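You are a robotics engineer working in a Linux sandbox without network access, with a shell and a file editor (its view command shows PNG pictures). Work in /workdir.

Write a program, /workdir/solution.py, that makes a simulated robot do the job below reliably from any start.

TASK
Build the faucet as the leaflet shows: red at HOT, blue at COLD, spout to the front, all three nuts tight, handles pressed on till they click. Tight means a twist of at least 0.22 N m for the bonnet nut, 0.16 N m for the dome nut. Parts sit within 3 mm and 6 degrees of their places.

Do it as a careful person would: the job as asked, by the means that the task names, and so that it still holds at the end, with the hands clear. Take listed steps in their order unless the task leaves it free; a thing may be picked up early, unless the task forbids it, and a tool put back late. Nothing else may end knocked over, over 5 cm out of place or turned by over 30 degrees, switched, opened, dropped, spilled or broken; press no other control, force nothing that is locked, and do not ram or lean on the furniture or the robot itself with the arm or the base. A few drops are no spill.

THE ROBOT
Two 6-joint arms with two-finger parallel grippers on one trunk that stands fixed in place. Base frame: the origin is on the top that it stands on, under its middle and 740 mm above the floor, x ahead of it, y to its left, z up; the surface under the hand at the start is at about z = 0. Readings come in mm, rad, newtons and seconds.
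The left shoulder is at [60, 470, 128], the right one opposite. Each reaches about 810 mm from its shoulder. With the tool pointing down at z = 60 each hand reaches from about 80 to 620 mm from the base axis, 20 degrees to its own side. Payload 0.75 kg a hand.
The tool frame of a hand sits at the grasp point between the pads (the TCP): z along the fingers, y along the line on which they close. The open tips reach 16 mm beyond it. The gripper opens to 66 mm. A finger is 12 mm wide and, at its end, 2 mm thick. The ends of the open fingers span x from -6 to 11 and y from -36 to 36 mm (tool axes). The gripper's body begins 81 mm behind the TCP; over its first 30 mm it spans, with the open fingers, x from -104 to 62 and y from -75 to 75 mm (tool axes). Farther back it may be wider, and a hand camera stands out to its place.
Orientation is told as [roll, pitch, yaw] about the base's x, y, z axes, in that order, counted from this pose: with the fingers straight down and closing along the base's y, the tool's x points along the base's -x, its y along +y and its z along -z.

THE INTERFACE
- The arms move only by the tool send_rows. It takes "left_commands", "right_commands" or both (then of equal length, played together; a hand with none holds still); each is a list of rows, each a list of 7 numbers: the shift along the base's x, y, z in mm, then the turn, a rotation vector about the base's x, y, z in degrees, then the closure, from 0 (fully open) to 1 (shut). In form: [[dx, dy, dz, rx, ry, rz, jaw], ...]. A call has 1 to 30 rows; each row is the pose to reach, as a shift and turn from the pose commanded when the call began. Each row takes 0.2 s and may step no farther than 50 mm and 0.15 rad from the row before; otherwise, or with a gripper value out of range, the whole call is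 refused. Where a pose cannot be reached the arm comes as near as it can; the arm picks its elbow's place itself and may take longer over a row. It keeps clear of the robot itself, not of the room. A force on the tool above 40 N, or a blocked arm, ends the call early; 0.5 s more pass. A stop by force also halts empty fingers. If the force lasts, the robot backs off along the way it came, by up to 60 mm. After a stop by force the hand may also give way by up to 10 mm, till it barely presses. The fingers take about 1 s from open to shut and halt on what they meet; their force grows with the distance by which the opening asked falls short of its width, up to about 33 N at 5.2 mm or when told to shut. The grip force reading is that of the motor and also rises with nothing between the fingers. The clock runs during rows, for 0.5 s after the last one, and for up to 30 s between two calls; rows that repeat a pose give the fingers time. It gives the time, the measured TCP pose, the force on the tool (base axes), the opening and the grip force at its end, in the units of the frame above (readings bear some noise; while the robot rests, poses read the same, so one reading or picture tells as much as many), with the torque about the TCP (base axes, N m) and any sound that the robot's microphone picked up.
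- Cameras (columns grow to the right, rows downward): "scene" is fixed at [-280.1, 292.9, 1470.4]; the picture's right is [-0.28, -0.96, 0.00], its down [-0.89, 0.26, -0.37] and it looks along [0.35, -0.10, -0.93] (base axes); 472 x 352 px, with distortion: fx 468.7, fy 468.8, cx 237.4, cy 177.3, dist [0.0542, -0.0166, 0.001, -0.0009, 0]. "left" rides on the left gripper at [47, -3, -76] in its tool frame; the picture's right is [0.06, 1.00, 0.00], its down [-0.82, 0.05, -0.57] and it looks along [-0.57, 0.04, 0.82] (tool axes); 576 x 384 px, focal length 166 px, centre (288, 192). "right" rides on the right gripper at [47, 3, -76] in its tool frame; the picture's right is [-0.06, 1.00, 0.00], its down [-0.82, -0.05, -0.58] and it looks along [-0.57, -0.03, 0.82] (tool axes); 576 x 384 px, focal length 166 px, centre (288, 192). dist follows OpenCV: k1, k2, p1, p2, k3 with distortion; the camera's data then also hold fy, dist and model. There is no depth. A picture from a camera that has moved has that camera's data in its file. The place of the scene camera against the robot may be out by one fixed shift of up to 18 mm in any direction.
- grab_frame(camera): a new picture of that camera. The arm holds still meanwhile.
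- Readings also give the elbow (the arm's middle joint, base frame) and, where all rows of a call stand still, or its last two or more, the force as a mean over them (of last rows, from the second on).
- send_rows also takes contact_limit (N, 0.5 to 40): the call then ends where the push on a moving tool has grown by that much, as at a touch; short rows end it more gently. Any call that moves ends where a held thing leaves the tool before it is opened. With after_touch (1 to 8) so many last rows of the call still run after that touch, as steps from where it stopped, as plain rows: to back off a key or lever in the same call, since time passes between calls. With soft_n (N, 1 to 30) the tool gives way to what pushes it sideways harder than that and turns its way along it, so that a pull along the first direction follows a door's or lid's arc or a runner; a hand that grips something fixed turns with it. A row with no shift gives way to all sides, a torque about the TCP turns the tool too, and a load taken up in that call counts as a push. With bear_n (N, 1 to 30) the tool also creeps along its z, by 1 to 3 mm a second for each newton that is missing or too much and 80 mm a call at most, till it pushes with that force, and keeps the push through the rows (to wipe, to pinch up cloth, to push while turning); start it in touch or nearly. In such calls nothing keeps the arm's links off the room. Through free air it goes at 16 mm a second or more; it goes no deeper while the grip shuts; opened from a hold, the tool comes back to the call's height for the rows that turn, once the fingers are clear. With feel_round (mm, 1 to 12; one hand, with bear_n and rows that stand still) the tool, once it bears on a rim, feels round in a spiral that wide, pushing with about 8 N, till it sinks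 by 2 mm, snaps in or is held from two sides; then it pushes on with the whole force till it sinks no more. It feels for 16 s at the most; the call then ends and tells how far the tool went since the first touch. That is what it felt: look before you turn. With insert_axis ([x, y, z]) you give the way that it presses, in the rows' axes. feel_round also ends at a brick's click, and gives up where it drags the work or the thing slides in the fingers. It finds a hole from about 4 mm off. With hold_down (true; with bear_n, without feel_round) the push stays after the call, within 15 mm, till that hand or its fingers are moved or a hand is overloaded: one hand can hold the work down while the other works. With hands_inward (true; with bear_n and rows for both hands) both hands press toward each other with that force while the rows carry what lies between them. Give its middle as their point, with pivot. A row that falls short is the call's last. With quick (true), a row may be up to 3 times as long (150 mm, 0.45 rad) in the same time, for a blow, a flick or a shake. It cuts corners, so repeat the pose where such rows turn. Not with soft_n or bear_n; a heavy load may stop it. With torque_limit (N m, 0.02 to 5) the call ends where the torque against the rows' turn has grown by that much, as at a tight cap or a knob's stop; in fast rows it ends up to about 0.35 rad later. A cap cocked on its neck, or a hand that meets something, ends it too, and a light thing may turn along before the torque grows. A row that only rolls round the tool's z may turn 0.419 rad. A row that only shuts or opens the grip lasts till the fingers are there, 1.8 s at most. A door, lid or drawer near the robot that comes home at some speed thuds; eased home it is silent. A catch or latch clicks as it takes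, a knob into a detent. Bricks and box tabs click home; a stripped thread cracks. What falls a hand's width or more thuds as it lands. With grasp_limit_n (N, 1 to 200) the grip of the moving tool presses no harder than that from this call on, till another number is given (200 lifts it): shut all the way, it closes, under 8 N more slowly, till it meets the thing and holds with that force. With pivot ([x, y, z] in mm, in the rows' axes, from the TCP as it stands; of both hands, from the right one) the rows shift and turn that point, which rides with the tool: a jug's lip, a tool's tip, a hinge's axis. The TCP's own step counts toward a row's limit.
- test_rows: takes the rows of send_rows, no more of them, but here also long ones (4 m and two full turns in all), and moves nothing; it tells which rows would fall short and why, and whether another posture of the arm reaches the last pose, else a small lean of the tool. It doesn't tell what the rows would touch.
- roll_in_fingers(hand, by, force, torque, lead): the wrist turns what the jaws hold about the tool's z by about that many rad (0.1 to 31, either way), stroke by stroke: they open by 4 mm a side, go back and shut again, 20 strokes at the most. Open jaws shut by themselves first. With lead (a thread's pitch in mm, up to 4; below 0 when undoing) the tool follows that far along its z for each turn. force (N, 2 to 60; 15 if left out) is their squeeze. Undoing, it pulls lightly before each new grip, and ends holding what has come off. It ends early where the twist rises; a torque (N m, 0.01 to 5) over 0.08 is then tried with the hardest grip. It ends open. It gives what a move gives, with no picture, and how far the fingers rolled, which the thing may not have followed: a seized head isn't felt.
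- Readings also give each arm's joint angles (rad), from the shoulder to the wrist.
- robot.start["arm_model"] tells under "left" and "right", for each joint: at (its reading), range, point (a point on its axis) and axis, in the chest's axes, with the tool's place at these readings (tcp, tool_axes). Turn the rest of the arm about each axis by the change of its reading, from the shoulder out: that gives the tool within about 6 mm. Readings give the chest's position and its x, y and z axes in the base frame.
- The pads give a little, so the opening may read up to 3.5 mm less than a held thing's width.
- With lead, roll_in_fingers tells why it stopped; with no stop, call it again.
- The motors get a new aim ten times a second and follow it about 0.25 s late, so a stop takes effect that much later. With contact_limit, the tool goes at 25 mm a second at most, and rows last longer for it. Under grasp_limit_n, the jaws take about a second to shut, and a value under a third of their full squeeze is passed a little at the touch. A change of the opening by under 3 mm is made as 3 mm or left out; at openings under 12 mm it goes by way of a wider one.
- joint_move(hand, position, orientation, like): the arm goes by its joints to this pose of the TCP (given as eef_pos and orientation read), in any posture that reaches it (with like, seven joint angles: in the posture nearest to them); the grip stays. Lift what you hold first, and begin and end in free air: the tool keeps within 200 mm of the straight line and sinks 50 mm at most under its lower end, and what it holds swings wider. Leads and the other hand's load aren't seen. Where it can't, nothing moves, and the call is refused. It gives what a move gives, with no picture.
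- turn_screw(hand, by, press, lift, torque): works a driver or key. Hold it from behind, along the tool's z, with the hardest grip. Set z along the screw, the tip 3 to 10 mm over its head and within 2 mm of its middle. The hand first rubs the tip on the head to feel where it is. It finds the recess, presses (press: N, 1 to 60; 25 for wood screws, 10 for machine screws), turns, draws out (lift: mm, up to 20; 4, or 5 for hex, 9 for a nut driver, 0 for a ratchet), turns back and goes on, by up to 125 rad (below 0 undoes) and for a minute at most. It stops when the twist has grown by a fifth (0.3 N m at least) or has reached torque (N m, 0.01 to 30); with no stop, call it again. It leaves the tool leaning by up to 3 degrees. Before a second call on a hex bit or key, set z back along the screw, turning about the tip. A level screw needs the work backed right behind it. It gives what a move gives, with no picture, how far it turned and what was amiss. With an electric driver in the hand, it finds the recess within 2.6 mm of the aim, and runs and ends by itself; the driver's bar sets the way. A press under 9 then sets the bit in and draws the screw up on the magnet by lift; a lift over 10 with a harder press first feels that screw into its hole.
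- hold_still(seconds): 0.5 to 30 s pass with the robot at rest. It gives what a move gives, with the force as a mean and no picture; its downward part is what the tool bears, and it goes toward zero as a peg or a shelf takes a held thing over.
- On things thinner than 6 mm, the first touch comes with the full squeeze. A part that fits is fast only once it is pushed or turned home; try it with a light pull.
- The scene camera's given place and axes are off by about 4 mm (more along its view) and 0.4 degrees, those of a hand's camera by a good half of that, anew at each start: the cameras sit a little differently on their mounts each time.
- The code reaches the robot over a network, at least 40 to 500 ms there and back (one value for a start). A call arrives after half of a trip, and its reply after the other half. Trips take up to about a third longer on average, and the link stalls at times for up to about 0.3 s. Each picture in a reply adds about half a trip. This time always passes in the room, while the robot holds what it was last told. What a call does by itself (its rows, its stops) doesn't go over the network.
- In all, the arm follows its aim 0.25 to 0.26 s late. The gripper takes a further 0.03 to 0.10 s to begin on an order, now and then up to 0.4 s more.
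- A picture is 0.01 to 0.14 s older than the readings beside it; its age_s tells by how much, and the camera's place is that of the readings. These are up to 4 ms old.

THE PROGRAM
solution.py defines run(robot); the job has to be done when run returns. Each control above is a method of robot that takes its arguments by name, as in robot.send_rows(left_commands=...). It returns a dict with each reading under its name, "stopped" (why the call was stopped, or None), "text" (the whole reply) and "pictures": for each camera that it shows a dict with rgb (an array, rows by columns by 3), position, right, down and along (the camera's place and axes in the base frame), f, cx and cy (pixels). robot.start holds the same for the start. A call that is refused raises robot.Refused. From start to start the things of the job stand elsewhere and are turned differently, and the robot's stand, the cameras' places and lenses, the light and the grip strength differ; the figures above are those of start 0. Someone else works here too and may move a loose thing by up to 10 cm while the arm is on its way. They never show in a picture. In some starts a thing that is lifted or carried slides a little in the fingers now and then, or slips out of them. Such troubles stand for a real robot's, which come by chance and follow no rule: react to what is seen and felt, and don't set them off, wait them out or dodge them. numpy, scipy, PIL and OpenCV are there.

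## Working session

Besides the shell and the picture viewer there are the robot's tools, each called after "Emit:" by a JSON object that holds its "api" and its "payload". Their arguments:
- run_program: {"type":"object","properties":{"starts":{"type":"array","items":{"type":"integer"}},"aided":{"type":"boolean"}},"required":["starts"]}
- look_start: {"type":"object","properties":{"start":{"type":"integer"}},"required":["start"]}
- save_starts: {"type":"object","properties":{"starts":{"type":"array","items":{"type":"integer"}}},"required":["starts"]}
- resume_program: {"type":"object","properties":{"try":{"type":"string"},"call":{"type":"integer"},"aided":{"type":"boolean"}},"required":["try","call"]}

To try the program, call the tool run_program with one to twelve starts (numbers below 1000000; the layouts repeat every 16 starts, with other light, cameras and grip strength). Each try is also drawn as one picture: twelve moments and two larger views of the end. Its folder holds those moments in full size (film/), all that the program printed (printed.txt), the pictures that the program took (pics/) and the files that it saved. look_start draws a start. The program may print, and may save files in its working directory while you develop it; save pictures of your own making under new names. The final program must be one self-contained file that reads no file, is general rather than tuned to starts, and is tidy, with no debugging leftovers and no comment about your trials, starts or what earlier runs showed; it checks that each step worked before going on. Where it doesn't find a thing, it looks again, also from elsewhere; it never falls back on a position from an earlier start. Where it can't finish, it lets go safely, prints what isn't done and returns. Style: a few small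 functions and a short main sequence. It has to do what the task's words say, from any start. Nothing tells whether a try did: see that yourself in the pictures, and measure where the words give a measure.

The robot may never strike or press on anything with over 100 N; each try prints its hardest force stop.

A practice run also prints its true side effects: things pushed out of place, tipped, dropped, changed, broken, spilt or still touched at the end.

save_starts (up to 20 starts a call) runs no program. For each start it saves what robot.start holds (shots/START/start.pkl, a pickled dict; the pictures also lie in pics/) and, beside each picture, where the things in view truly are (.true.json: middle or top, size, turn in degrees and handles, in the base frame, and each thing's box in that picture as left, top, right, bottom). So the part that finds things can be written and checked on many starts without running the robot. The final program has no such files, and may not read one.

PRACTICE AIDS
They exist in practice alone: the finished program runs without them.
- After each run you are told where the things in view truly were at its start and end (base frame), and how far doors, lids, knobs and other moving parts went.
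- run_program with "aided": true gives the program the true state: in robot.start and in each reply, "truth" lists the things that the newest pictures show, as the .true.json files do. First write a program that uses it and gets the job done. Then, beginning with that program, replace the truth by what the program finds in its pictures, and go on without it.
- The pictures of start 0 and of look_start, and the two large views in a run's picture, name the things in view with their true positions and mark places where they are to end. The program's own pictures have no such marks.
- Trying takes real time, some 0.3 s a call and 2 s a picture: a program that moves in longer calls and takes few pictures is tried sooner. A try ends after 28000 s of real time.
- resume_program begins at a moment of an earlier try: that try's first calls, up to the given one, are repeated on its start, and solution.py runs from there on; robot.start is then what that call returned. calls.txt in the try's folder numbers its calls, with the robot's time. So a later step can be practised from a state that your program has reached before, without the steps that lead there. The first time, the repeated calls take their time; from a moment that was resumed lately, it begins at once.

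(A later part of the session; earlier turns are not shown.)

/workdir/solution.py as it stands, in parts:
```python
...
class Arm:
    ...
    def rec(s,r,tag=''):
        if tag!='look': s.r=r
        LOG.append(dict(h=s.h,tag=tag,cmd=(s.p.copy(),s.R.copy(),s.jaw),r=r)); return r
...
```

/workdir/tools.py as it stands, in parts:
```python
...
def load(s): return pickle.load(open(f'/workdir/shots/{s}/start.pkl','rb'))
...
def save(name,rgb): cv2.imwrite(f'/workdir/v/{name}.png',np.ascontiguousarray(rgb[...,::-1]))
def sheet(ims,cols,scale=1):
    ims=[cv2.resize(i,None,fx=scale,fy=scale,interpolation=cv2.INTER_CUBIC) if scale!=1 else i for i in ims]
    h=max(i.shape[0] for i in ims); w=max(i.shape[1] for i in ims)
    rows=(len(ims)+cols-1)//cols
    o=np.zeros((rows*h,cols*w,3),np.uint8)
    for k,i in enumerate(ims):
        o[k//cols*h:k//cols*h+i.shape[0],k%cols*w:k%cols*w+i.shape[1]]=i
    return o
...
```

```bash
cd /workdir
mkdir -p src && cat > src/a_geometry.py <<'EOF'
"""Builds the kitchen faucet of the leaflet with two arms and their hand cameras.

Lengths are in mm, angles in rad, poses are 4 x 4 matrices in the robot's base frame.
"""
import itertools
from dataclasses import dataclass, field

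import cv2
import numpy as np
from scipy.optimize import least_squares
from scipy.spatial.transform import Rotation

UP = np.array([0.0, 0.0, 1.0])
DOWN = np.diag([-1.0, 1.0, -1.0])


class Trouble(Exception):
    """A step did not work as planned."""


# ---------------------------------------------------------------- geometry

def frame(at=(0, 0, 0), axes=None):
    pose = np.eye(4)
    pose[:3, 3] = at
    if axes is not None:
        pose[:3, :3] = axes
    return pose


def turn(vector):
    return cv2.Rodrigues(np.array(vector, float))[0]


def turn_vector(axes):
    return Rotation.from_matrix(axes).as_rotvec()


def turn_y(angle):
    c, s = np.cos(angle), np.sin(angle)
    return np.array([[c, 0, s], [0, 1, 0], [-s, 0, c]])


def turn_z(angle):
    c, s = np.cos(angle), np.sin(angle)
    return np.array([[c, -s, 0], [s, c, 0], [0, 0, 1]])


def apply(pose, points):
    return np.asarray(points, float) @ pose[:3, :3].T + pose[:3, 3]


def shifted(pose, by):
    return frame(by) @ pose


def unit(v):
    return v / np.maximum(np.linalg.norm(v, axis=-1, keepdims=True), 1e-9)


def wrap(angle, period=2 * np.pi):
    return (angle + period / 2) % period - period / 2


def heading(v):
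    return np.arctan2(v[1], v[0])


def hand_pose(at, roll, pitch, yaw):
    """Tool pose from angles in degrees, counted from fingers straight down."""
    return frame(at, Rotation.from_euler("xyz", [roll, pitch, yaw], degrees=True).as_matrix() @ DOWN)


# -------------------------------------------------------------- kinematics

SHOULDERS = {"left": np.array([60.0, 470.0, 128.0]), "right": np.array([60.0, -470.0, 128.0])}
UPPER_ARM = np.array([59.55, 0.0, 300.0])
FOREARM, HAND_LENGTH = 300.0, 199.75
JOINT_LOW = np.array([-2.9, -1.7, 0.3, -2.9, 0.2, -2.93])
JOINT_HIGH = np.array([2.9, 1.17, 3.02, 2.9, 2.12, 2.93])


def forward(side, q):
    axes = turn_z(q[0]) @ turn_y(q[1])
    elbow = SHOULDERS[side] + axes @ UPPER_ARM
    axes = axes @ turn_y(q[2])
    wrist = elbow + FOREARM * axes[:, 2]
    axes = axes @ turn_z(q[3]) @ turn_y(q[4]) @ turn_z(q[5])
    return frame(wrist + HAND_LENGTH * axes[:, 2], axes)


def inverse(side, pose):
    """Joint angles for a tool pose, elbow up; a pose out of reach gives the stretched arm."""
    wrist = pose[:3, 3] - HAND_LENGTH * pose[:3, 2] - SHOULDERS[side]
    upper, bend = np.linalg.norm(UPPER_ARM), np.arctan2(UPPER_ARM[0], UPPER_ARM[2])
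    span = min(np.linalg.norm(wrist), upper + FOREARM - 1e-6)
    inner = np.arccos((upper ** 2 + span ** 2 - FOREARM ** 2) / (2 * upper * span))
    knee = np.arccos((upper ** 2 + FOREARM ** 2 - span ** 2) / (2 * upper * FOREARM))
    q = [heading(wrist), np.arctan2(np.hypot(*wrist[:2]), wrist[2]) - inner - bend, np.pi - knee + bend]
    rest = (turn_z(q[0]) @ turn_y(q[1] + q[2])).T @ pose[:3, :3]
    return np.array(q + [heading(rest[:, 2]), np.arccos(np.clip(rest[2, 2], -1, 1)), np.arctan2(rest[2, 1], -rest[2, 0])])


def within_limits(q):
    return bool(np.all(q > JOINT_LOW) and np.all(q < JOINT_HIGH))


EOF
cat > src/c_calib.py <<'EOF'
# ------------------------------------------------------------- calibration

class View:
    """A hand camera's picture, with the camera's place corrected by its arm's calibration."""

    def __init__(self, arm, picture):
        self.arm, self.rgb, self.gap = arm, picture["rgb"], arm.gap
        self.focal = picture["f"]
        self.centre = np.array([picture["cx"], picture["cy"]]) - 0.5
        self.joints = inverse(arm.side, camera_frame(picture) @ np.linalg.inv(arm.mount))
        self.locate()

    def locate(self):
        self.tool = forward(self.arm.side, self.joints + self.arm.errors[:6])
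        self.camera = self.tool @ self.arm.true_mount()
        self.eye = self.camera[:3, 3]

    def project(self, points):
        local = (np.asarray(points) - self.eye) @ self.camera[:3, :3]
        return self.centre + self.focal * local[..., :2] / np.maximum(local[..., 2:], 1e-3)

    def local_rays(self, pixels):
        flat = (np.asarray(pixels, float) - self.centre) / self.focal
        return unit(np.concatenate([flat, np.ones_like(flat[..., :1])], axis=-1))

    def sample(self, image, points):
        pixels = self.project(points).astype(np.float32)
        return cv2.remap(image, pixels[..., 0], pixels[..., 1], cv2.INTER_LINEAR)


def camera_frame(picture):
    axes = np.array([picture["right"], picture["down"], picture["along"]]).T
    return frame(picture["position"], Rotation.from_matrix(axes).as_matrix())


def plane_grid(origin, across, up, width, height):
    columns, rows = np.meshgrid(np.arange(width), np.arange(height))
    return np.array(origin) + columns[..., None] * np.array(across) + rows[..., None] * np.array(up)


def plane_features(view, grid):
    """Features of the picture as laid flat on a plane: their cells, turns, descriptors and rays."""
    grey = cv2.cvtColor(view.rgb, cv2.COLOR_RGB2GRAY)
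    grey = cv2.convertScaleAbs(grey, alpha=230 / np.percentile(grey, 99))
    mask = cv2.erode(view.sample(view.free, grid), np.ones((9, 9)))
    keys, descriptors = cv2.SIFT_create(900, contrastThreshold=0.02).detectAndCompute(view.sample(grey, grid), mask)
    if len(keys) < 10:
        return None
    cells = np.array([key.pt for key in keys]) - 0.25
    points = grid[0, 0] + cells @ [grid[0, 1] - grid[0, 0], grid[1, 0] - grid[0, 0]]
    return cells, np.radians([key.angle for key in keys]), descriptors, view.local_rays(view.project(points))


def match_features(a, b):
    """Pairs of rays to the same spots of a plane, from two pictures."""
    near = (np.linalg.norm(a[0][:, None] - b[0], axis=2) < 90) & (np.abs(wrap(a[1][:, None] - b[1])) < 0.5)
    best = cv2.BFMatcher().knnMatch(a[2], b[2], 2, mask=near.astype(np.uint8))
    pairs = np.array([(m[0].queryIdx, m[0].trainIdx) for m in best if len(m) == 2 and m[0].distance < 0.72 * m[1].distance])
    if len(pairs) < 12:
        return None
    inliers = cv2.findHomography(a[0][pairs[:, 0]], b[0][pairs[:, 1]], cv2.RANSAC, 2.5)[1]
    if inliers is None or inliers.sum() < 12:
        return None
    pairs = pairs[inliers.ravel() > 0]
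    return a[3][pairs[:, 0]], b[3][pairs[:, 1]]


def shared_rays(views):
    """All matches among the views: the two views' numbers and the two rays of each."""
    leaflet = plane_grid([500, 480, -30], [0, -1.2, 0], [0.41, 0, 1.13], 500, 280)
    table = plane_grid([0, 680, 15], [0, -1.5, 0], [1.5, 0, 0], 800, 420)
    found = []
    for grid in (leaflet, table):
        features = [plane_features(view, grid) for view in views]
        for i, j in itertools.combinations(range(len(views)), 2):
            rays = features[i] and features[j] and match_features(features[i], features[j])
            if rays:
                found.append((np.tile([i, j], (len(rays[0]), 1)), *rays))
    if not found:
        raise Trouble("the pictures have nothing in common")
    return [np.concatenate(column) for column in zip(*found)]


def calibrate(arms, views):
    """Finds the joints' zero errors and the cameras' mounts that make matched rays meet."""
    pairs, first, second = shared_rays(views)
    spread = np.tile([0.04] * 6 + [2.5] * 3 + [0.005] * 3, len(arms))

    def misses(x):
        for arm, errors in zip(arms, (x * spread).reshape(len(arms), -1)):
            arm.errors = errors
        for view in views:
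            view.locate()
        cameras = np.array([view.camera for view in views])[pairs]
        a = np.einsum("nij,nj->ni", cameras[:, 0, :3, :3], first)
        b = np.einsum("nij,nj->ni", cameras[:, 1, :3, :3], second)
        base = unit(cameras[:, 1, :3, 3] - cameras[:, 0, :3, 3])
        normal = np.cross(base, a)
        return (normal * b).sum(1) / np.sqrt((normal ** 2).sum(1) + (np.cross(base, b) ** 2).sum(1))

    x = np.concatenate([arm.errors for arm in arms]) / spread
    for noise in (0.05, 0.015, 0.005, 0.002):
        x = least_squares(lambda v: np.r_[misses(v) / noise, 0.5 * v], x, loss="cauchy", max_nfev=12).x
    good = np.abs(misses(x)) < 0.004
    return np.bincount(pairs[good].ravel(), minlength=len(views))


EOF
python3 -c "
from tools import *
m=cv2.imread('v/m9.png'); 
im=cv2.resize(np.clip(m.astype(int)*2,0,255).astype(np.uint8),None,fx=2.5,fy=2.5)
for x in range(0,576,50): cv2.line(im,(int(x*2.5),0),(int(x*2.5),960),(0,160,0),1); cv2.putText(im,str(x),(int(x*2.5)+2,12),0,.45,(0,0,255))
for y in range(0,384,50): cv2.line(im,(0,int(y*2.5)),(1440,int(y*2.5)),(0,160,0),1); cv2.putText(im,str(y),(2,int(y*2.5)+14),0,.45,(0,0,255))
cv2.imwrite('v/a.png',im)
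"
```

```text
(no output)
```

View /workdir/v/a.png

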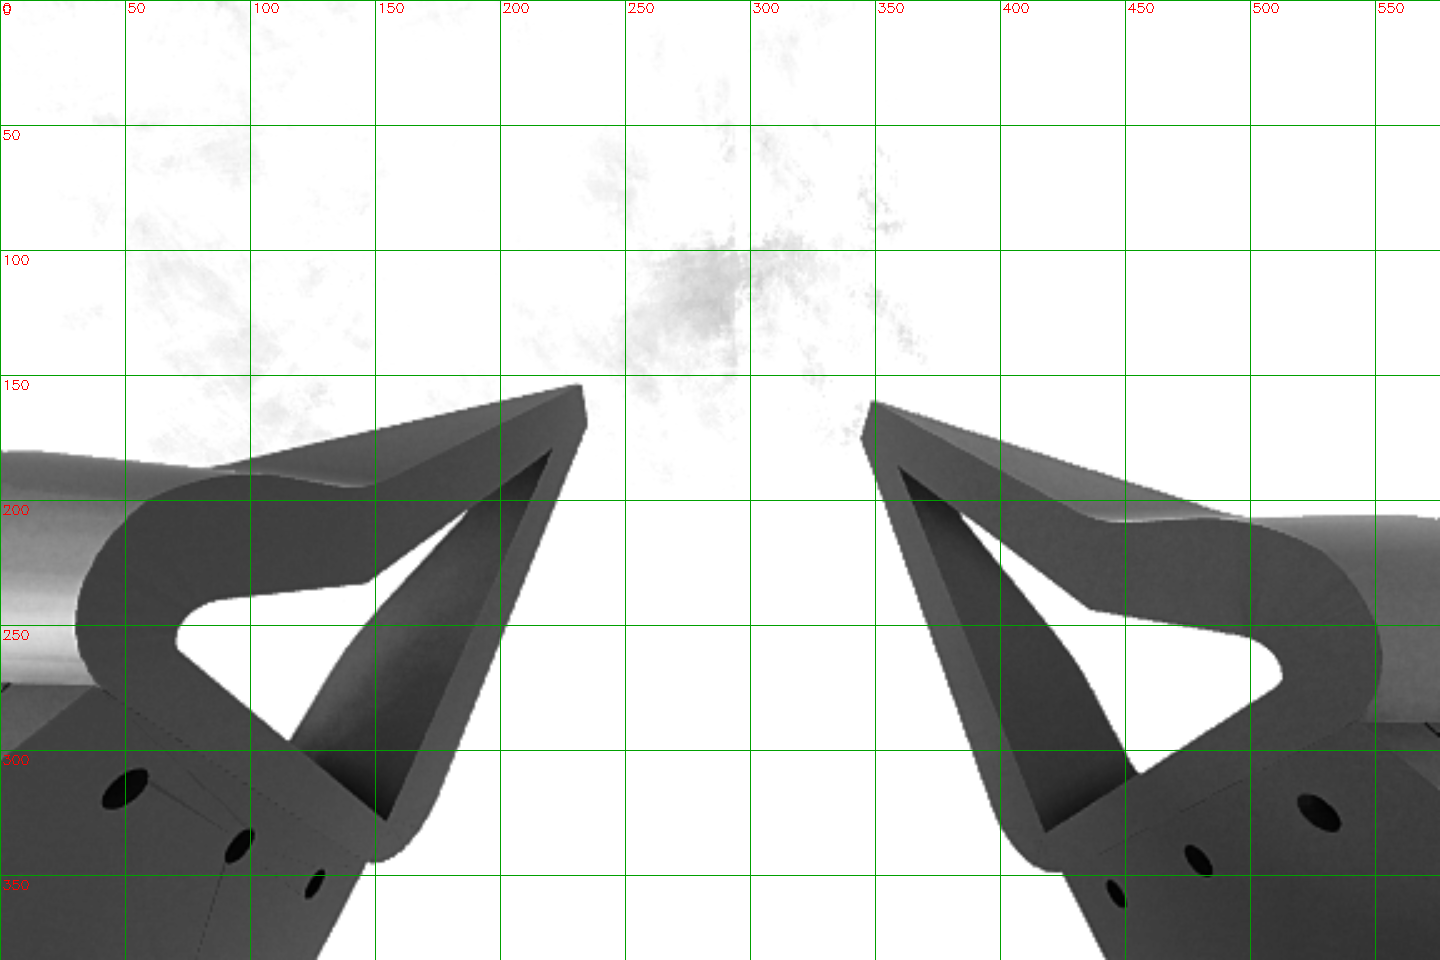

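```bash
cd /workdir && cat > src/b_arm.py <<'EOF'
# --------------------------------------------------------------------- arm

OPEN = 66.0
FRICTION = np.array([3.3, 11.0, 5.5, 3.0, 3.0, 3.5]) * 1e-3
LEVERS = np.array([450.0, 450.0, 350.0, 200.0, 200.0, 60.0])


class Arm:
    """One arm, moved in true poses: it allows for its joints' zero errors, sag and friction."""

    def __init__(self, robot, side):
        self.robot, self.side, self.reply = robot, side, robot.start
        self.errors = np.zeros(12)
        self.command = self.read_pose()
        self.mount = np.linalg.inv(self.command) @ camera_frame(robot.start["pictures"][side])
        self.aim = inverse(side, self.command)
        self.slack, self.trim = np.zeros(6), np.zeros(6)
        self.closure = 0.0

    def reading(self, name):
        return self.reply[f"{self.side}_{name}"]

    def read_pose(self):
        return hand_pose(self.reading("eef_pos"), *np.degrees(self.reading("orientation")))

    def true_mount(self):
        return frame(self.errors[6:9]) @ self.mount @ frame(axes=turn(self.errors[9:]))

    @property
    def gap(self):
        return self.reading("finger_gap")

    @property
    def joints(self):
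        return inverse(self.side, self.read_pose()) + self.errors[:6]

    @property
    def pose(self):
        return forward(self.side, self.joints)

    def look(self):
        return View(self, self.robot.grab_frame(camera=self.side)["pictures"][self.side])

    def send(self, poses, **options):
        """Plays commanded poses as rows. Returns why the robot stopped, or None."""
        rows = [[*(pose[:3, 3] - self.command[:3, 3]), *np.degrees(turn_vector(pose[:3, :3] @ self.command[:3, :3].T)),
                 self.closure] for pose in poses]
        self.reply = self.robot.send_rows(**{f"{self.side}_commands": rows}, **options)
        self.command = poses[-1]
        if self.reply["stopped"]:
            self.resume_from_here()
        return self.reply["stopped"]

    def resume_from_here(self):
        self.command = self.read_pose()
        self.aim = inverse(self.side, self.command)
        self.slack, self.trim = np.zeros(6), np.zeros(6)

    def follow(self, path, rest=1, **options):
        """Runs through true joint vectors, one a row, leading each joint by its friction."""
        poses = []
        for q in path:
            aim = q - self.errors[:6]
            self.slack = np.clip(self.slack + (aim - self.aim) / 0.0012, -1, 1)
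            self.aim = aim
            poses.append(forward(self.side, aim + self.trim + self.slack * FRICTION))
        poses += poses[-1:] * rest
        while poses:
            count = 1
            while count < min(30, len(poses)) and angle_between(poses[count], self.command) < 2.8:
                count += 1
            stop = self.send(poses[:count], **options)
            if stop:
                return stop
            poses = poses[count:]
        return None

    @property
    def planned(self):
        return self.aim + self.errors[:6]

    def swing(self, q, **options):
        """Goes to a posture by turning all joints evenly."""
        return self.follow(joint_path(self.side, self.planned, q), **options)

    def slide(self, pose, step=25.0, **options):
        """Goes to a pose along a straight line."""
        return self.follow(straight_path(self.side, forward(self.side, self.planned), pose, step), **options)

    def settle(self, tolerance=0.6, rounds=5):
        """Nudges the joints until the tool rests where it was sent."""
        for _ in range(rounds):
            miss = self.planned - self.joints
            goal, pose = forward(self.side, self.planned), self.pose
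            if np.linalg.norm(goal[:3, 3] - pose[:3, 3]) < tolerance and angle_between(goal, pose) < 0.012 * tolerance:
                break
            wrong = np.abs(miss) * LEVERS > 0.4 * tolerance
            slack = np.where(wrong, np.sign(miss), self.slack)
            self.trim += np.where(wrong, 0.8 * miss, 0) - 0.3 * (slack - self.slack) * FRICTION
            self.slack = slack
            self.follow([self.planned])

    def set_gap(self, gap, **options):
        self.closure = float(np.clip(1 - gap / OPEN, 0, 1))
        self.send([self.command] * 2, **options)


def angle_between(a, b):
    return np.linalg.norm(turn_vector(a[:3, :3] @ b[:3, :3].T))


def joint_path(side, start, end):
    """Postures from start to end, close enough together to be rows."""
    poses = [forward(side, q) for q in np.linspace(start, end, 9)]
    need = max(max(np.linalg.norm(a[:3, 3] - b[:3, 3]) / 32, angle_between(a, b) / 0.1) for a, b in zip(poses, poses[1:]))
    return list(np.linspace(start, end, int(8 * need) + 2)[1:])


def straight_path(side, start, end, step):
    shift, spin = end[:3, 3] - start[:3, 3], turn_vector(end[:3, :3] @ start[:3, :3].T)
    count = int(max(np.linalg.norm(shift) / step, np.linalg.norm(spin) / 0.1)) + 1
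    return [inverse(side, frame(start[:3, 3] + t * shift, turn(t * spin) @ start[:3, :3]))
            for t in np.arange(1, count + 1) / count]


EOF
cat > build.sh <<'EOF'
#!/bin/bash
# ./build.sh [extra files]: lib.py = sources, solution.py = sources + extras
cd /workdir; cat src/*.py > lib.py; cat lib.py "$@" > solution.py
EOF
chmod +x build.sh
cat > rec.py <<'EOF'
import pickle as _pk, time as _time
class Recorder:
    def __init__(s, robot):
        s.robot=robot; s.start=robot.start; s.Refused=robot.Refused; s.log=[]; s.notes=[]; s.truth={}
    def __getattr__(s, name):
        def call(**kw):
            r=getattr(s.robot,name)(**kw); s.log.append((name,kw,r)); return r
        return call
    def note(s,*a): s.notes.append((len(s.log),)+a)
    def dump(s): _pk.dump(dict(start=s.start,log=s.log,notes=s.notes),open('log.pkl','wb'))
def true_things(robot,name):
    for _,_,r in reversed([(0,0,robot.start)]+robot.log):
        t=[t for t in r.get('truth',[]) if t['name']==name]
        if t: return t
    return []
EOF
cat > src/d_tour.py <<'EOF'
TOURS = {
    "left": [((300, 440, 250), 0, 12, 0), ((400, 400, 240), -10, -18, -15), ((420, 300, 250), 12, 8, -110),
             ((230, 250, 230), 0, 5, 0), ((430, 170, 250), 8, -15, 10), ((370, 60, 240), -10, 0, 55),
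             ((260, 100, 230), 10, 0, -75), ((330, 400, 260), 0, 15, 70)],
    "right": [((430, -230, 240), 0, 0, 10), ((400, -90, 240), 10, -18, 50), ((270, -20, 230), -8, 0, 10),
              ((200, -170, 230), 0, 10, 55), ((350, -140, 240), 12, 5, 140), ((470, -200, 240), -12, -15, 75)],
}
PARKED = {"left": hand_pose((330, 440, 270), 0, 0, 0), "right": hand_pose((350, -430, 270), 0, 0, 0)}


def park(arm):
    arm.swing(inverse(arm.side, PARKED[arm.side]))


def tour(arm):
    views = []
    for stop in TOURS[arm.side]:
        arm.swing(inverse(arm.side, hand_pose(*stop)), rest=2)
        views.append(arm.look())
    park(arm)
    return views


EOF
cat > exp.py <<'EOF'
def run(robot):
    robot=Recorder(robot)
    try: main(robot)
    finally: robot.dump()
def crude_free(v):
    m=np.full((384,576),255,np.uint8)
    cv2.fillPoly(m,[np.array([(0,160),(245,140),(250,175),(160,384),(0,384)]),np.array([(576,170),(335,140),(330,175),(420,384),(576,384)])],0)
    m[360:]=0
    return m
def main(robot):
    L,R=Arm(robot,'left'),Arm(robot,'right')
    park(R); views=tour(L)+tour(R)
    for v in views: v.free=crude_free(v)
    t=_time.time(); print(calibrate([L,R],views),_time.time()-t)
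    for a in (L,R): print(np.degrees(a.errors[:6]).round(2),a.errors[6:9].round(2),np.degrees(a.errors[9:]).round(2)); robot.note('errors',a.side,a.errors.copy())
    def go(a,T,tag):
        a.swing(inverse(a.side,T)); a.settle(2,2); a.look(); robot.note('view',a.side,tag)
    go(L,hand_pose((470,200,230),0,-45,0),'finger')
    for g in (50,36,20,0):
        L.set_gap(g); L.look(); robot.note('view','left','finger')
    L.set_gap(66)
    L.swing(inverse('left',hand_pose((330,140,250),0,0,0)))
    for yaw in (0,-90):
        go(L,hand_pose((330,140,250),0,0,yaw),'pose')
        go(R,hand_pose((330,-60,330),0,-55,90),'grip')
        go(R,hand_pose((400,-60,260),0,-55,100),'grip')
    park(R)
    def orbit(a,c,z,tag,spec=((0,20,20),(0,-22,25),(60,-5,20),(-60,-5,20))):
        az=np.degrees(heading(np.array(c)-SHOULDERS[a.side]))
        a.slide(frame([*a.pose[:2,3],200],a.pose[:3,:3])); a.swing(inverse(a.side,hand_pose((c[0],c[1],200),0,0,az)))
        for y,p,dz in spec:
            a.slide(hand_pose((c[0],c[1],z+dz+25),0,p,az+y))
            go(a,hand_pose((c[0],c[1],z+dz),0,p,az+y),tag)
    T={t['name']:t for t in robot.start['truth']}; print(list(T))
    b=np.array(T['faucet base']['centre']); u=turn_z(np.radians(T['faucet base']['yaw']))[:,0]
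    orbit(L,b+102*u,85,'seat'); orbit(L,b,130,'post'); orbit(L,b-102*u,85,'seat')
    orbit(L,(244,155,0),48,'cartridge'); orbit(L,(244,30,0),28,'bell'); orbit(L,(261,405,0),60,'ring',((0,20,20),(0,0,20),(-60,-5,20)))
    orbit(L,(430,510,0),100,'spout',((0,20,20),(60,-5,20),(80,-25,20))); orbit(L,(330,490,0),110,'spout',((0,20,20),(60,-5,20),(80,-25,20)))
    L.slide(shifted(L.pose,UP*100)); park(L)
    orbit(R,(257,-77,0),16,'nut'); orbit(R,(338,-92,0),26,'handle'); orbit(R,(539,-80,0),22,'dome',((0,-20,25),(0,-35,25)))
EOF
./build.sh rec.py exp.py; python3 -c "
from lib import *
for s in TOURS:
    for t in TOURS[s]:
        q=inverse(s,hand_pose(*t)); print(s,q.round(2),within_limits(q))
"
```

```text
left [-0.11 -0.25  1.78 -0.02  1.82 -0.11] True
left [-0.07 -0.23  1.82 -0.24  1.28  0.26] True
left [-0.53  0.    1.51  0.17  1.44  1.4 ] True
left [-0.87 -0.23  1.82 -0.07  1.61 -0.87] True
left [-0.8   0.41  0.96  0.3   1.74 -0.94] True
left [-0.95  0.47  0.87  0.06  1.64 -1.9 ] True
left [-1.16  0.19  1.33  0.17  1.59  0.16] True
left [-0.07 -0.23  1.74 -0.25  1.7  -1.32] True
right [0.58 0.29 1.14 0.   1.71 0.4 ] True
right [ 0.76  0.33  1.12  0.21  1.4  -0.15] True
right [ 1.16  0.71  0.48 -0.09  2.07  0.95] True
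right [1.12 0.02 1.55 0.03 1.74 0.16] True
right [ 0.89  0.47  0.89 -0.09  2.   -1.58] True
right [ 0.58  0.23  1.27  0.02  1.31 -0.71] True
```

Emit:
{"api": "run_program", "payload": {"starts": [5], "aided": true}}

```text
start 5: the program ran to its end; ended at 366 s after 241 calls; force stops 0; side effects: none; picture: runs/007_start5/film.png
truly, at the start (base frame, mm): faucet base middle [356.0, 152.0, 63.0], turned -91.0 degrees; hot cartridge middle [184.0, 266.0, 24.0], turned 94.0 degrees; bell cover middle [173.0, 156.0, 14.0], turned 169.0 degrees; cold cartridge middle [244.0, 155.0, 24.0], turned 130.0 degrees; bell cover middle [244.0, 30.0, 14.0], turned 87.0 degrees; bearing ring middle [261.0, 405.0, 22.0], turned -80.0 degrees; swivel spout middle [346.0, 495.0, 57.0], turned -80.0 degrees; bonnet nut middle [159.0, -28.0, 8.0], turned 38.0 degrees; hot handle middle [444.0, -181.0, 13.0], turned -80.0 degrees; bonnet nut middle [257.0, -77.0, 8.0], turned -70.0 degrees; cold handle middle [338.0, -92.0, 13.0], turned -37.0 degrees; dome nut middle [539.0, -80.0, 11.0], turned -83.0 degrees; small-parts cup middle [389.0, -380.0, 50.0], turned -92.0 degrees; mesh lid middle [409.0, -473.0, 13.0], turned -87.0 degrees; slotted lid middle [409.0, -563.0, 13.0], turned -88.0 degrees; cutlery cup middle [249.0, -380.0, 50.0], turned -88.0 degrees
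truly, at the end (base frame, mm): faucet base middle [356.0, 152.0, 63.0], turned -91.0 degrees; hot cartridge middle [184.0, 266.0, 24.0], turned 94.0 degrees; bell cover middle [173.0, 156.0, 14.0], turned 169.0 degrees; cold cartridge middle [244.0, 155.0, 24.0], turned 130.0 degrees; bell cover middle [202.0, 86.0, 14.0], turned 76.0 degrees; bearing ring middle [261.0, 405.0, 22.0], turned -80.0 degrees; swivel spout middle [346.0, 495.0, 57.0], turned -80.0 degrees; bonnet nut middle [159.0, -28.0, 8.0], turned 38.0 degrees; hot handle middle [444.0, -181.0, 13.0], turned -80.0 degrees; bonnet nut middle [257.0, -77.0, 8.0], turned -70.0 degrees; cold handle middle [338.0, -92.0, 13.0], turned -37.0 degrees; dome nut middle [539.0, -80.0, 11.0], turned -83.0 degrees; cutlery cup middle [389.0, -282.0, 50.0], turned -93.0 degrees; faucet parts board middle [344.0, 454.0, 25.0], turned -80.0 degrees; faucet leaflet middle [618.0, 180.0, 133.0], turned -89.0 degrees; small-parts cup middle [389.0, -380.0, 50.0], turned -92.0 degrees
[159 646 372 738 801 751 386 361  32 507 342 341  30 214] 3.5653576850891113
[-0.59 -0.04  0.47  2.21 -0.62 -2.08] [-0.78 -1.44 -1.45] [-0.03 -0.02 -0.03]
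[ 0.73  0.29 -0.47 -1.25 -0.85  2.13] [ 0.62 -1.73 -2.05] [ 0.   -0.13 -0.03]
['faucet base', 'hot cartridge', 'bell cover', 'cold cartridge', 'bearing ring', 'swivel spout', 'bonnet nut', 'hot handle', 'cold handle', 'dome nut', 'small-parts cup', 'mesh lid', 'slotted lid', 'cutlery cup']
```

```bash
cd /workdir && cat > off.py <<'EOF'
"""offline helpers: rebuild Views from a run's log"""
from lib import *
from tools import *
np.set_printoptions(precision=2,suppress=True,linewidth=200)
class FakeRobot:
    def __init__(s,start): s.start=start
def replay(run):
    D=pickle.load(open(f'/workdir/runs/{run}/log.pkl','rb'))
    rb=FakeRobot(D['start']); arms={s:Arm(rb,s) for s in('left','right')}
    for n in D['notes']:
        if n[1]=='errors': arms[n[2]].errors=n[3]
    tags={n[0]-1:n[3] for n in D['notes'] if n[1]=='view'}
    views=[]
    for i,(name,kw,r) in enumerate(D['log']):
        if name=='grab_frame':
            if kw['camera']=='scene': continue
            a=arms[kw['camera']]; v=View(a,r['pictures'][a.side]); v.tag=tags.get(i,''); v.call=i+1; v.truth=r.get('truth'); views.append(v)
        elif name!='test_rows':
            for a in arms.values(): a.reply=r
    return D,arms,views
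def crop(v,P,half,size=400,img=None):
    """undistorted virtual-camera crop centred on point P, upright; half = half width in mm"""
    P=np.array(P,float); z=unit(P-v.eye); x=unit(np.cross(z,UP)) if abs(z[2])<0.97 else unit(np.cross(z,-v.camera[:3,1])); y=np.cross(z,x)
    g=np.linspace(-half,half,size); G=P+g[None,:,None]*x+g[:,None,None]*y
    px=v.project(G).astype(np.float32)
    im=cv2.remap(v.rgb if img is None else img,px[...,0],px[...,1],cv2.INTER_CUBIC)
    def to(Q):
        d=np.asarray(Q,float)-v.eye; d=d*((P-v.eye)@z/(d@z))[...,None]+v.eye-P
        return (np.stack([d@x,d@y],-1)+half)/(2*half)*(size-1)
    return im,to
EOF
python3 -c "
from off import *
D,arms,V=replay('007_start5')
for v in V:
    b=[t['centre'] for t in v.truth if t['name']=='bell cover']
    if v.tag in('cartridge','bell'): print(v.call,v.tag,v.tool[:3,3],b)
save('a',sheet([v.rgb[::-1,::-1] for v in V if v.tag in('finger','grip')],3))
"
```

```text
120 cartridge [242.72 154.9   68.47] [[173.0, 156.0, 14.0], [244.0, 30.0, 14.0]]
123 cartridge [243.15 153.7   71.89] [[173.0, 156.0, 14.0], [244.0, 30.0, 14.0]]
127 cartridge [244.56 155.43  66.48] [[173.0, 156.0, 14.0], [244.0, 30.0, 14.0]]
132 cartridge [244.69 155.98  66.63] [[173.0, 156.0, 14.0], [244.0, 30.0, 14.0]]
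139 bell [243.13  30.87  46.61] [[173.0, 156.0, 14.0], [244.0, 30.0, 14.0]]
143 bell [243.96  30.25  51.44] [[173.0, 156.0, 14.0], [202.0, 86.0, 14.0]]
146 bell [245.91  30.08  48.19] [[173.0, 156.0, 14.0], [202.0, 86.0, 14.0]]
151 bell [244.39  30.76  44.4 ] [[173.0, 156.0, 14.0], [202.0, 86.0, 14.0]]
```

View /workdir/v/a.png

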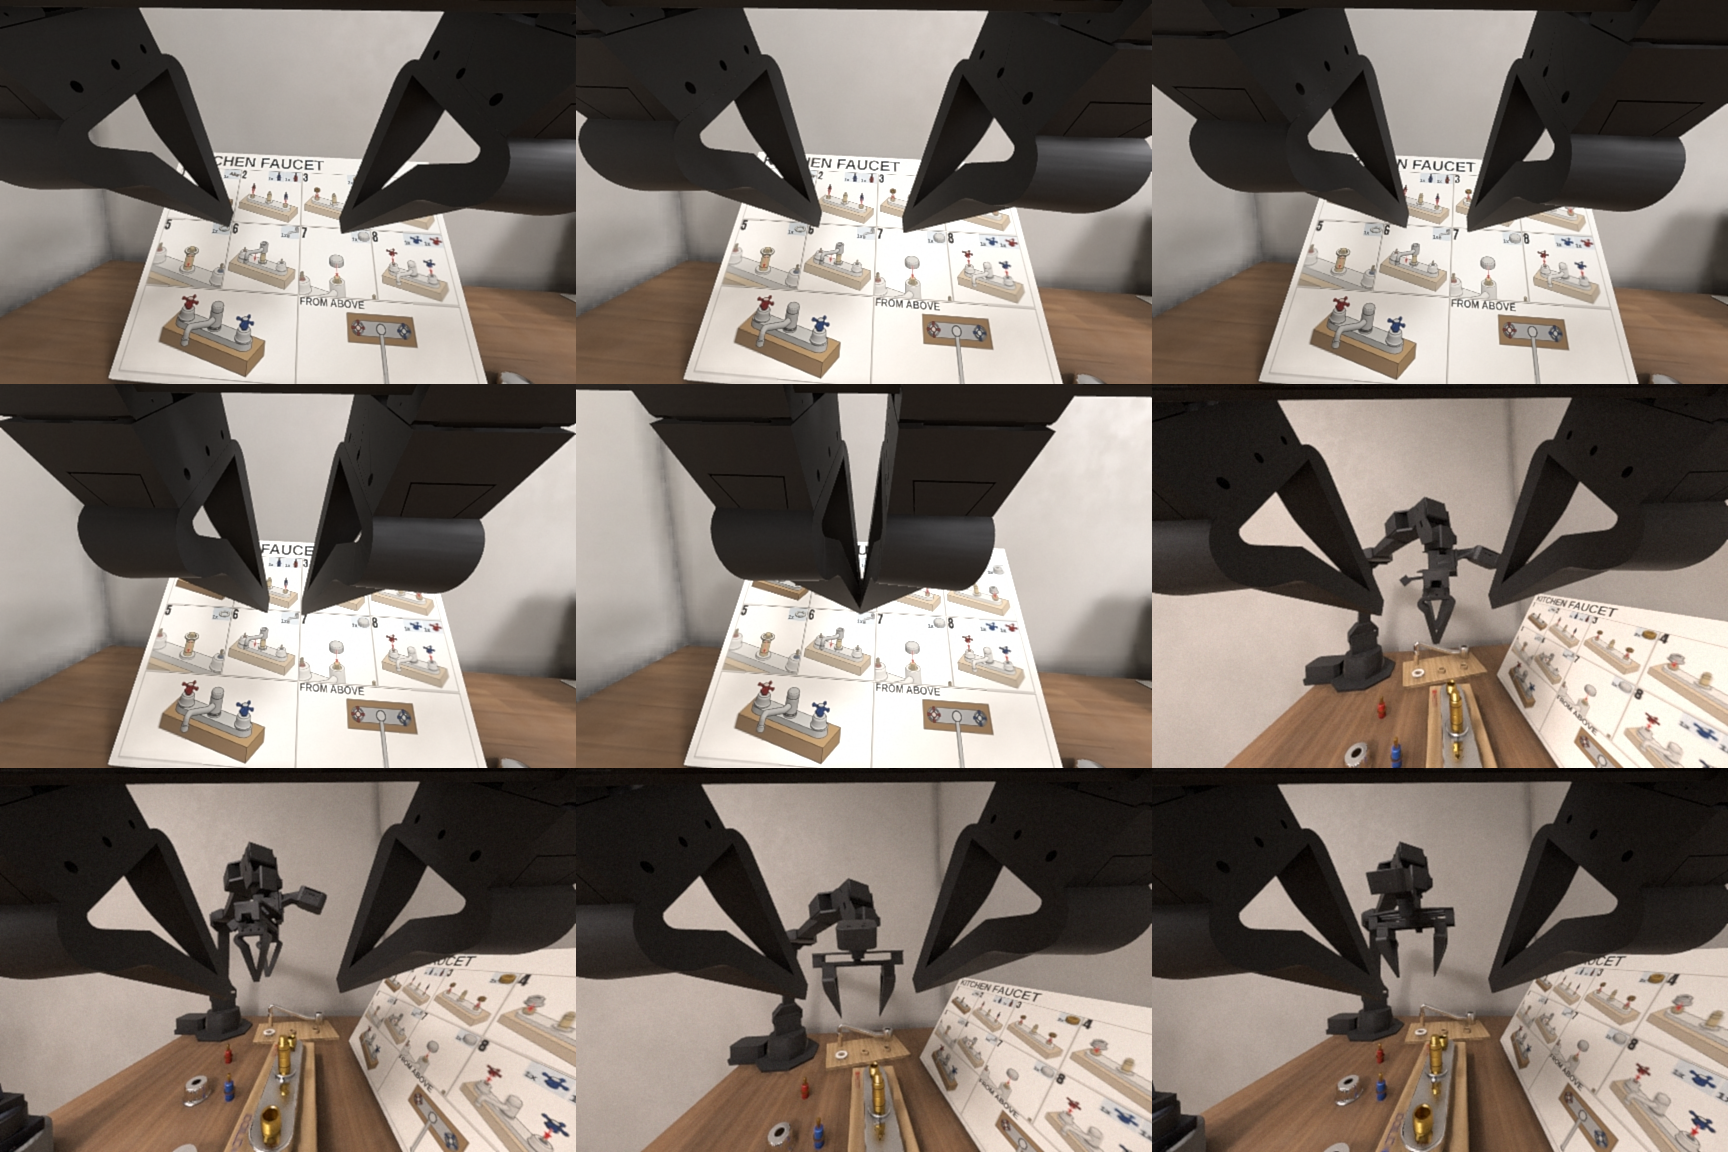

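```bash
cd /workdir && cat > m1.py <<'EOF'
from off import *
D,arms,V=replay('007_start5')
ims=[]
for v in V:
    if v.tag=='pose': T=v.tool
    if v.tag=='grip':
        n=T[:3,:3].T@(v.eye-T[:3,3]); ax=0 if abs(n[1])>abs(n[0]) else 1
        g=np.arange(-140,140,0.35); z=np.arange(-230,40,0.35)
        G=np.zeros((len(z),len(g),3)); G[...,ax]=g; G[...,2]=z[:,None]
        im=np.clip(v.sample(v.rgb,apply(T,G)).astype(float)**0.6*9,0,255).astype(np.uint8)
        for a in range(-120,121,20):
            for b in range(-220,21,20): cv2.circle(im,(int((a+140)/.35),int((b+230)/.35)),3 if a==0 or b==0 or a%100==0==b%100 else 1,(255,0,0),-1)
        ims.append(im); print(n)
save('a',sheet([ims[0],ims[2]],2))
EOF
python3 m1.py
```

```text
[   2.95 -290.87  -85.28]
[ -84.11 -289.69  -15.81]
[-291.85    1.19  -83.56]
[-291.05   86.93  -13.5 ]
```

View /workdir/v/a.png

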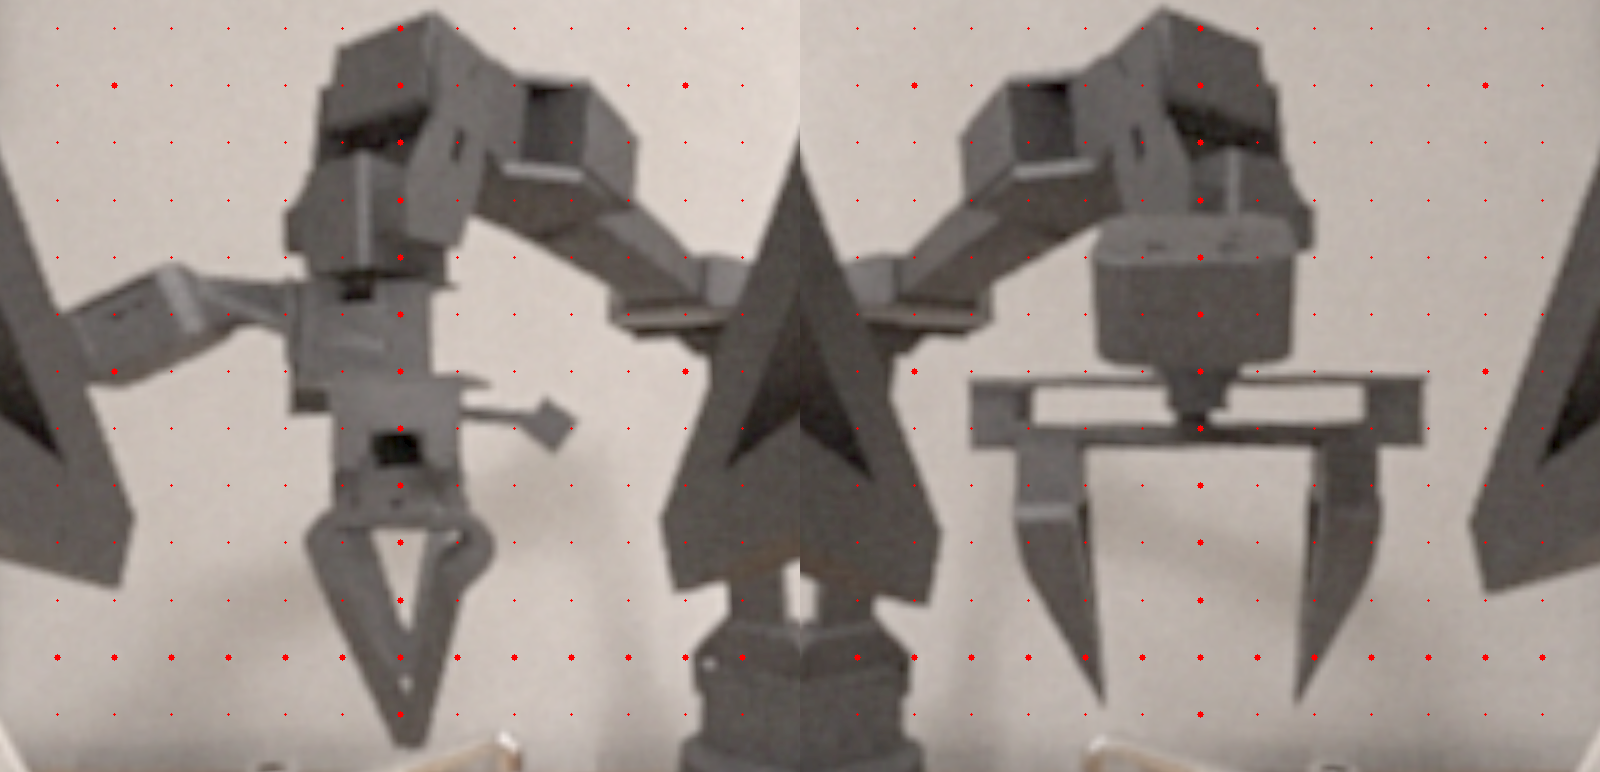

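```bash
cd /workdir
cat > m1.py <<'EOF'
from off import *
D,arms,V=replay('007_start5')
b=np.array([356,152,0.]); u=turn_z(np.radians(-91))[:,0]
spec=[('seat',b+102*u+[0,0,60],40,range(4)),('post',b+[0,0,90],55,range(4)),('cartridge',(244,155,25),32,range(4)),('nut',(257,-77,8),28,(0,1)),('bell',(244,30,14),35,(0,)),('ring',(261,405,22),35,(1,)),('handle',(338,-92,13),40,(0,1)),('dome',(539,-80,11),30,(0,1))]
ims=[]
for tag,P,h,ks in spec:
    vs=[v for v in V if v.tag==tag]
    for k in ks:
        im,to=crop(vs[k],P,h,380); cv2.circle(im,(190,190),2,(0,255,0),-1); ims.append(im)
save('a',sheet(ims,5))
EOF
python3 m1.py
```

```text
(no output)
```

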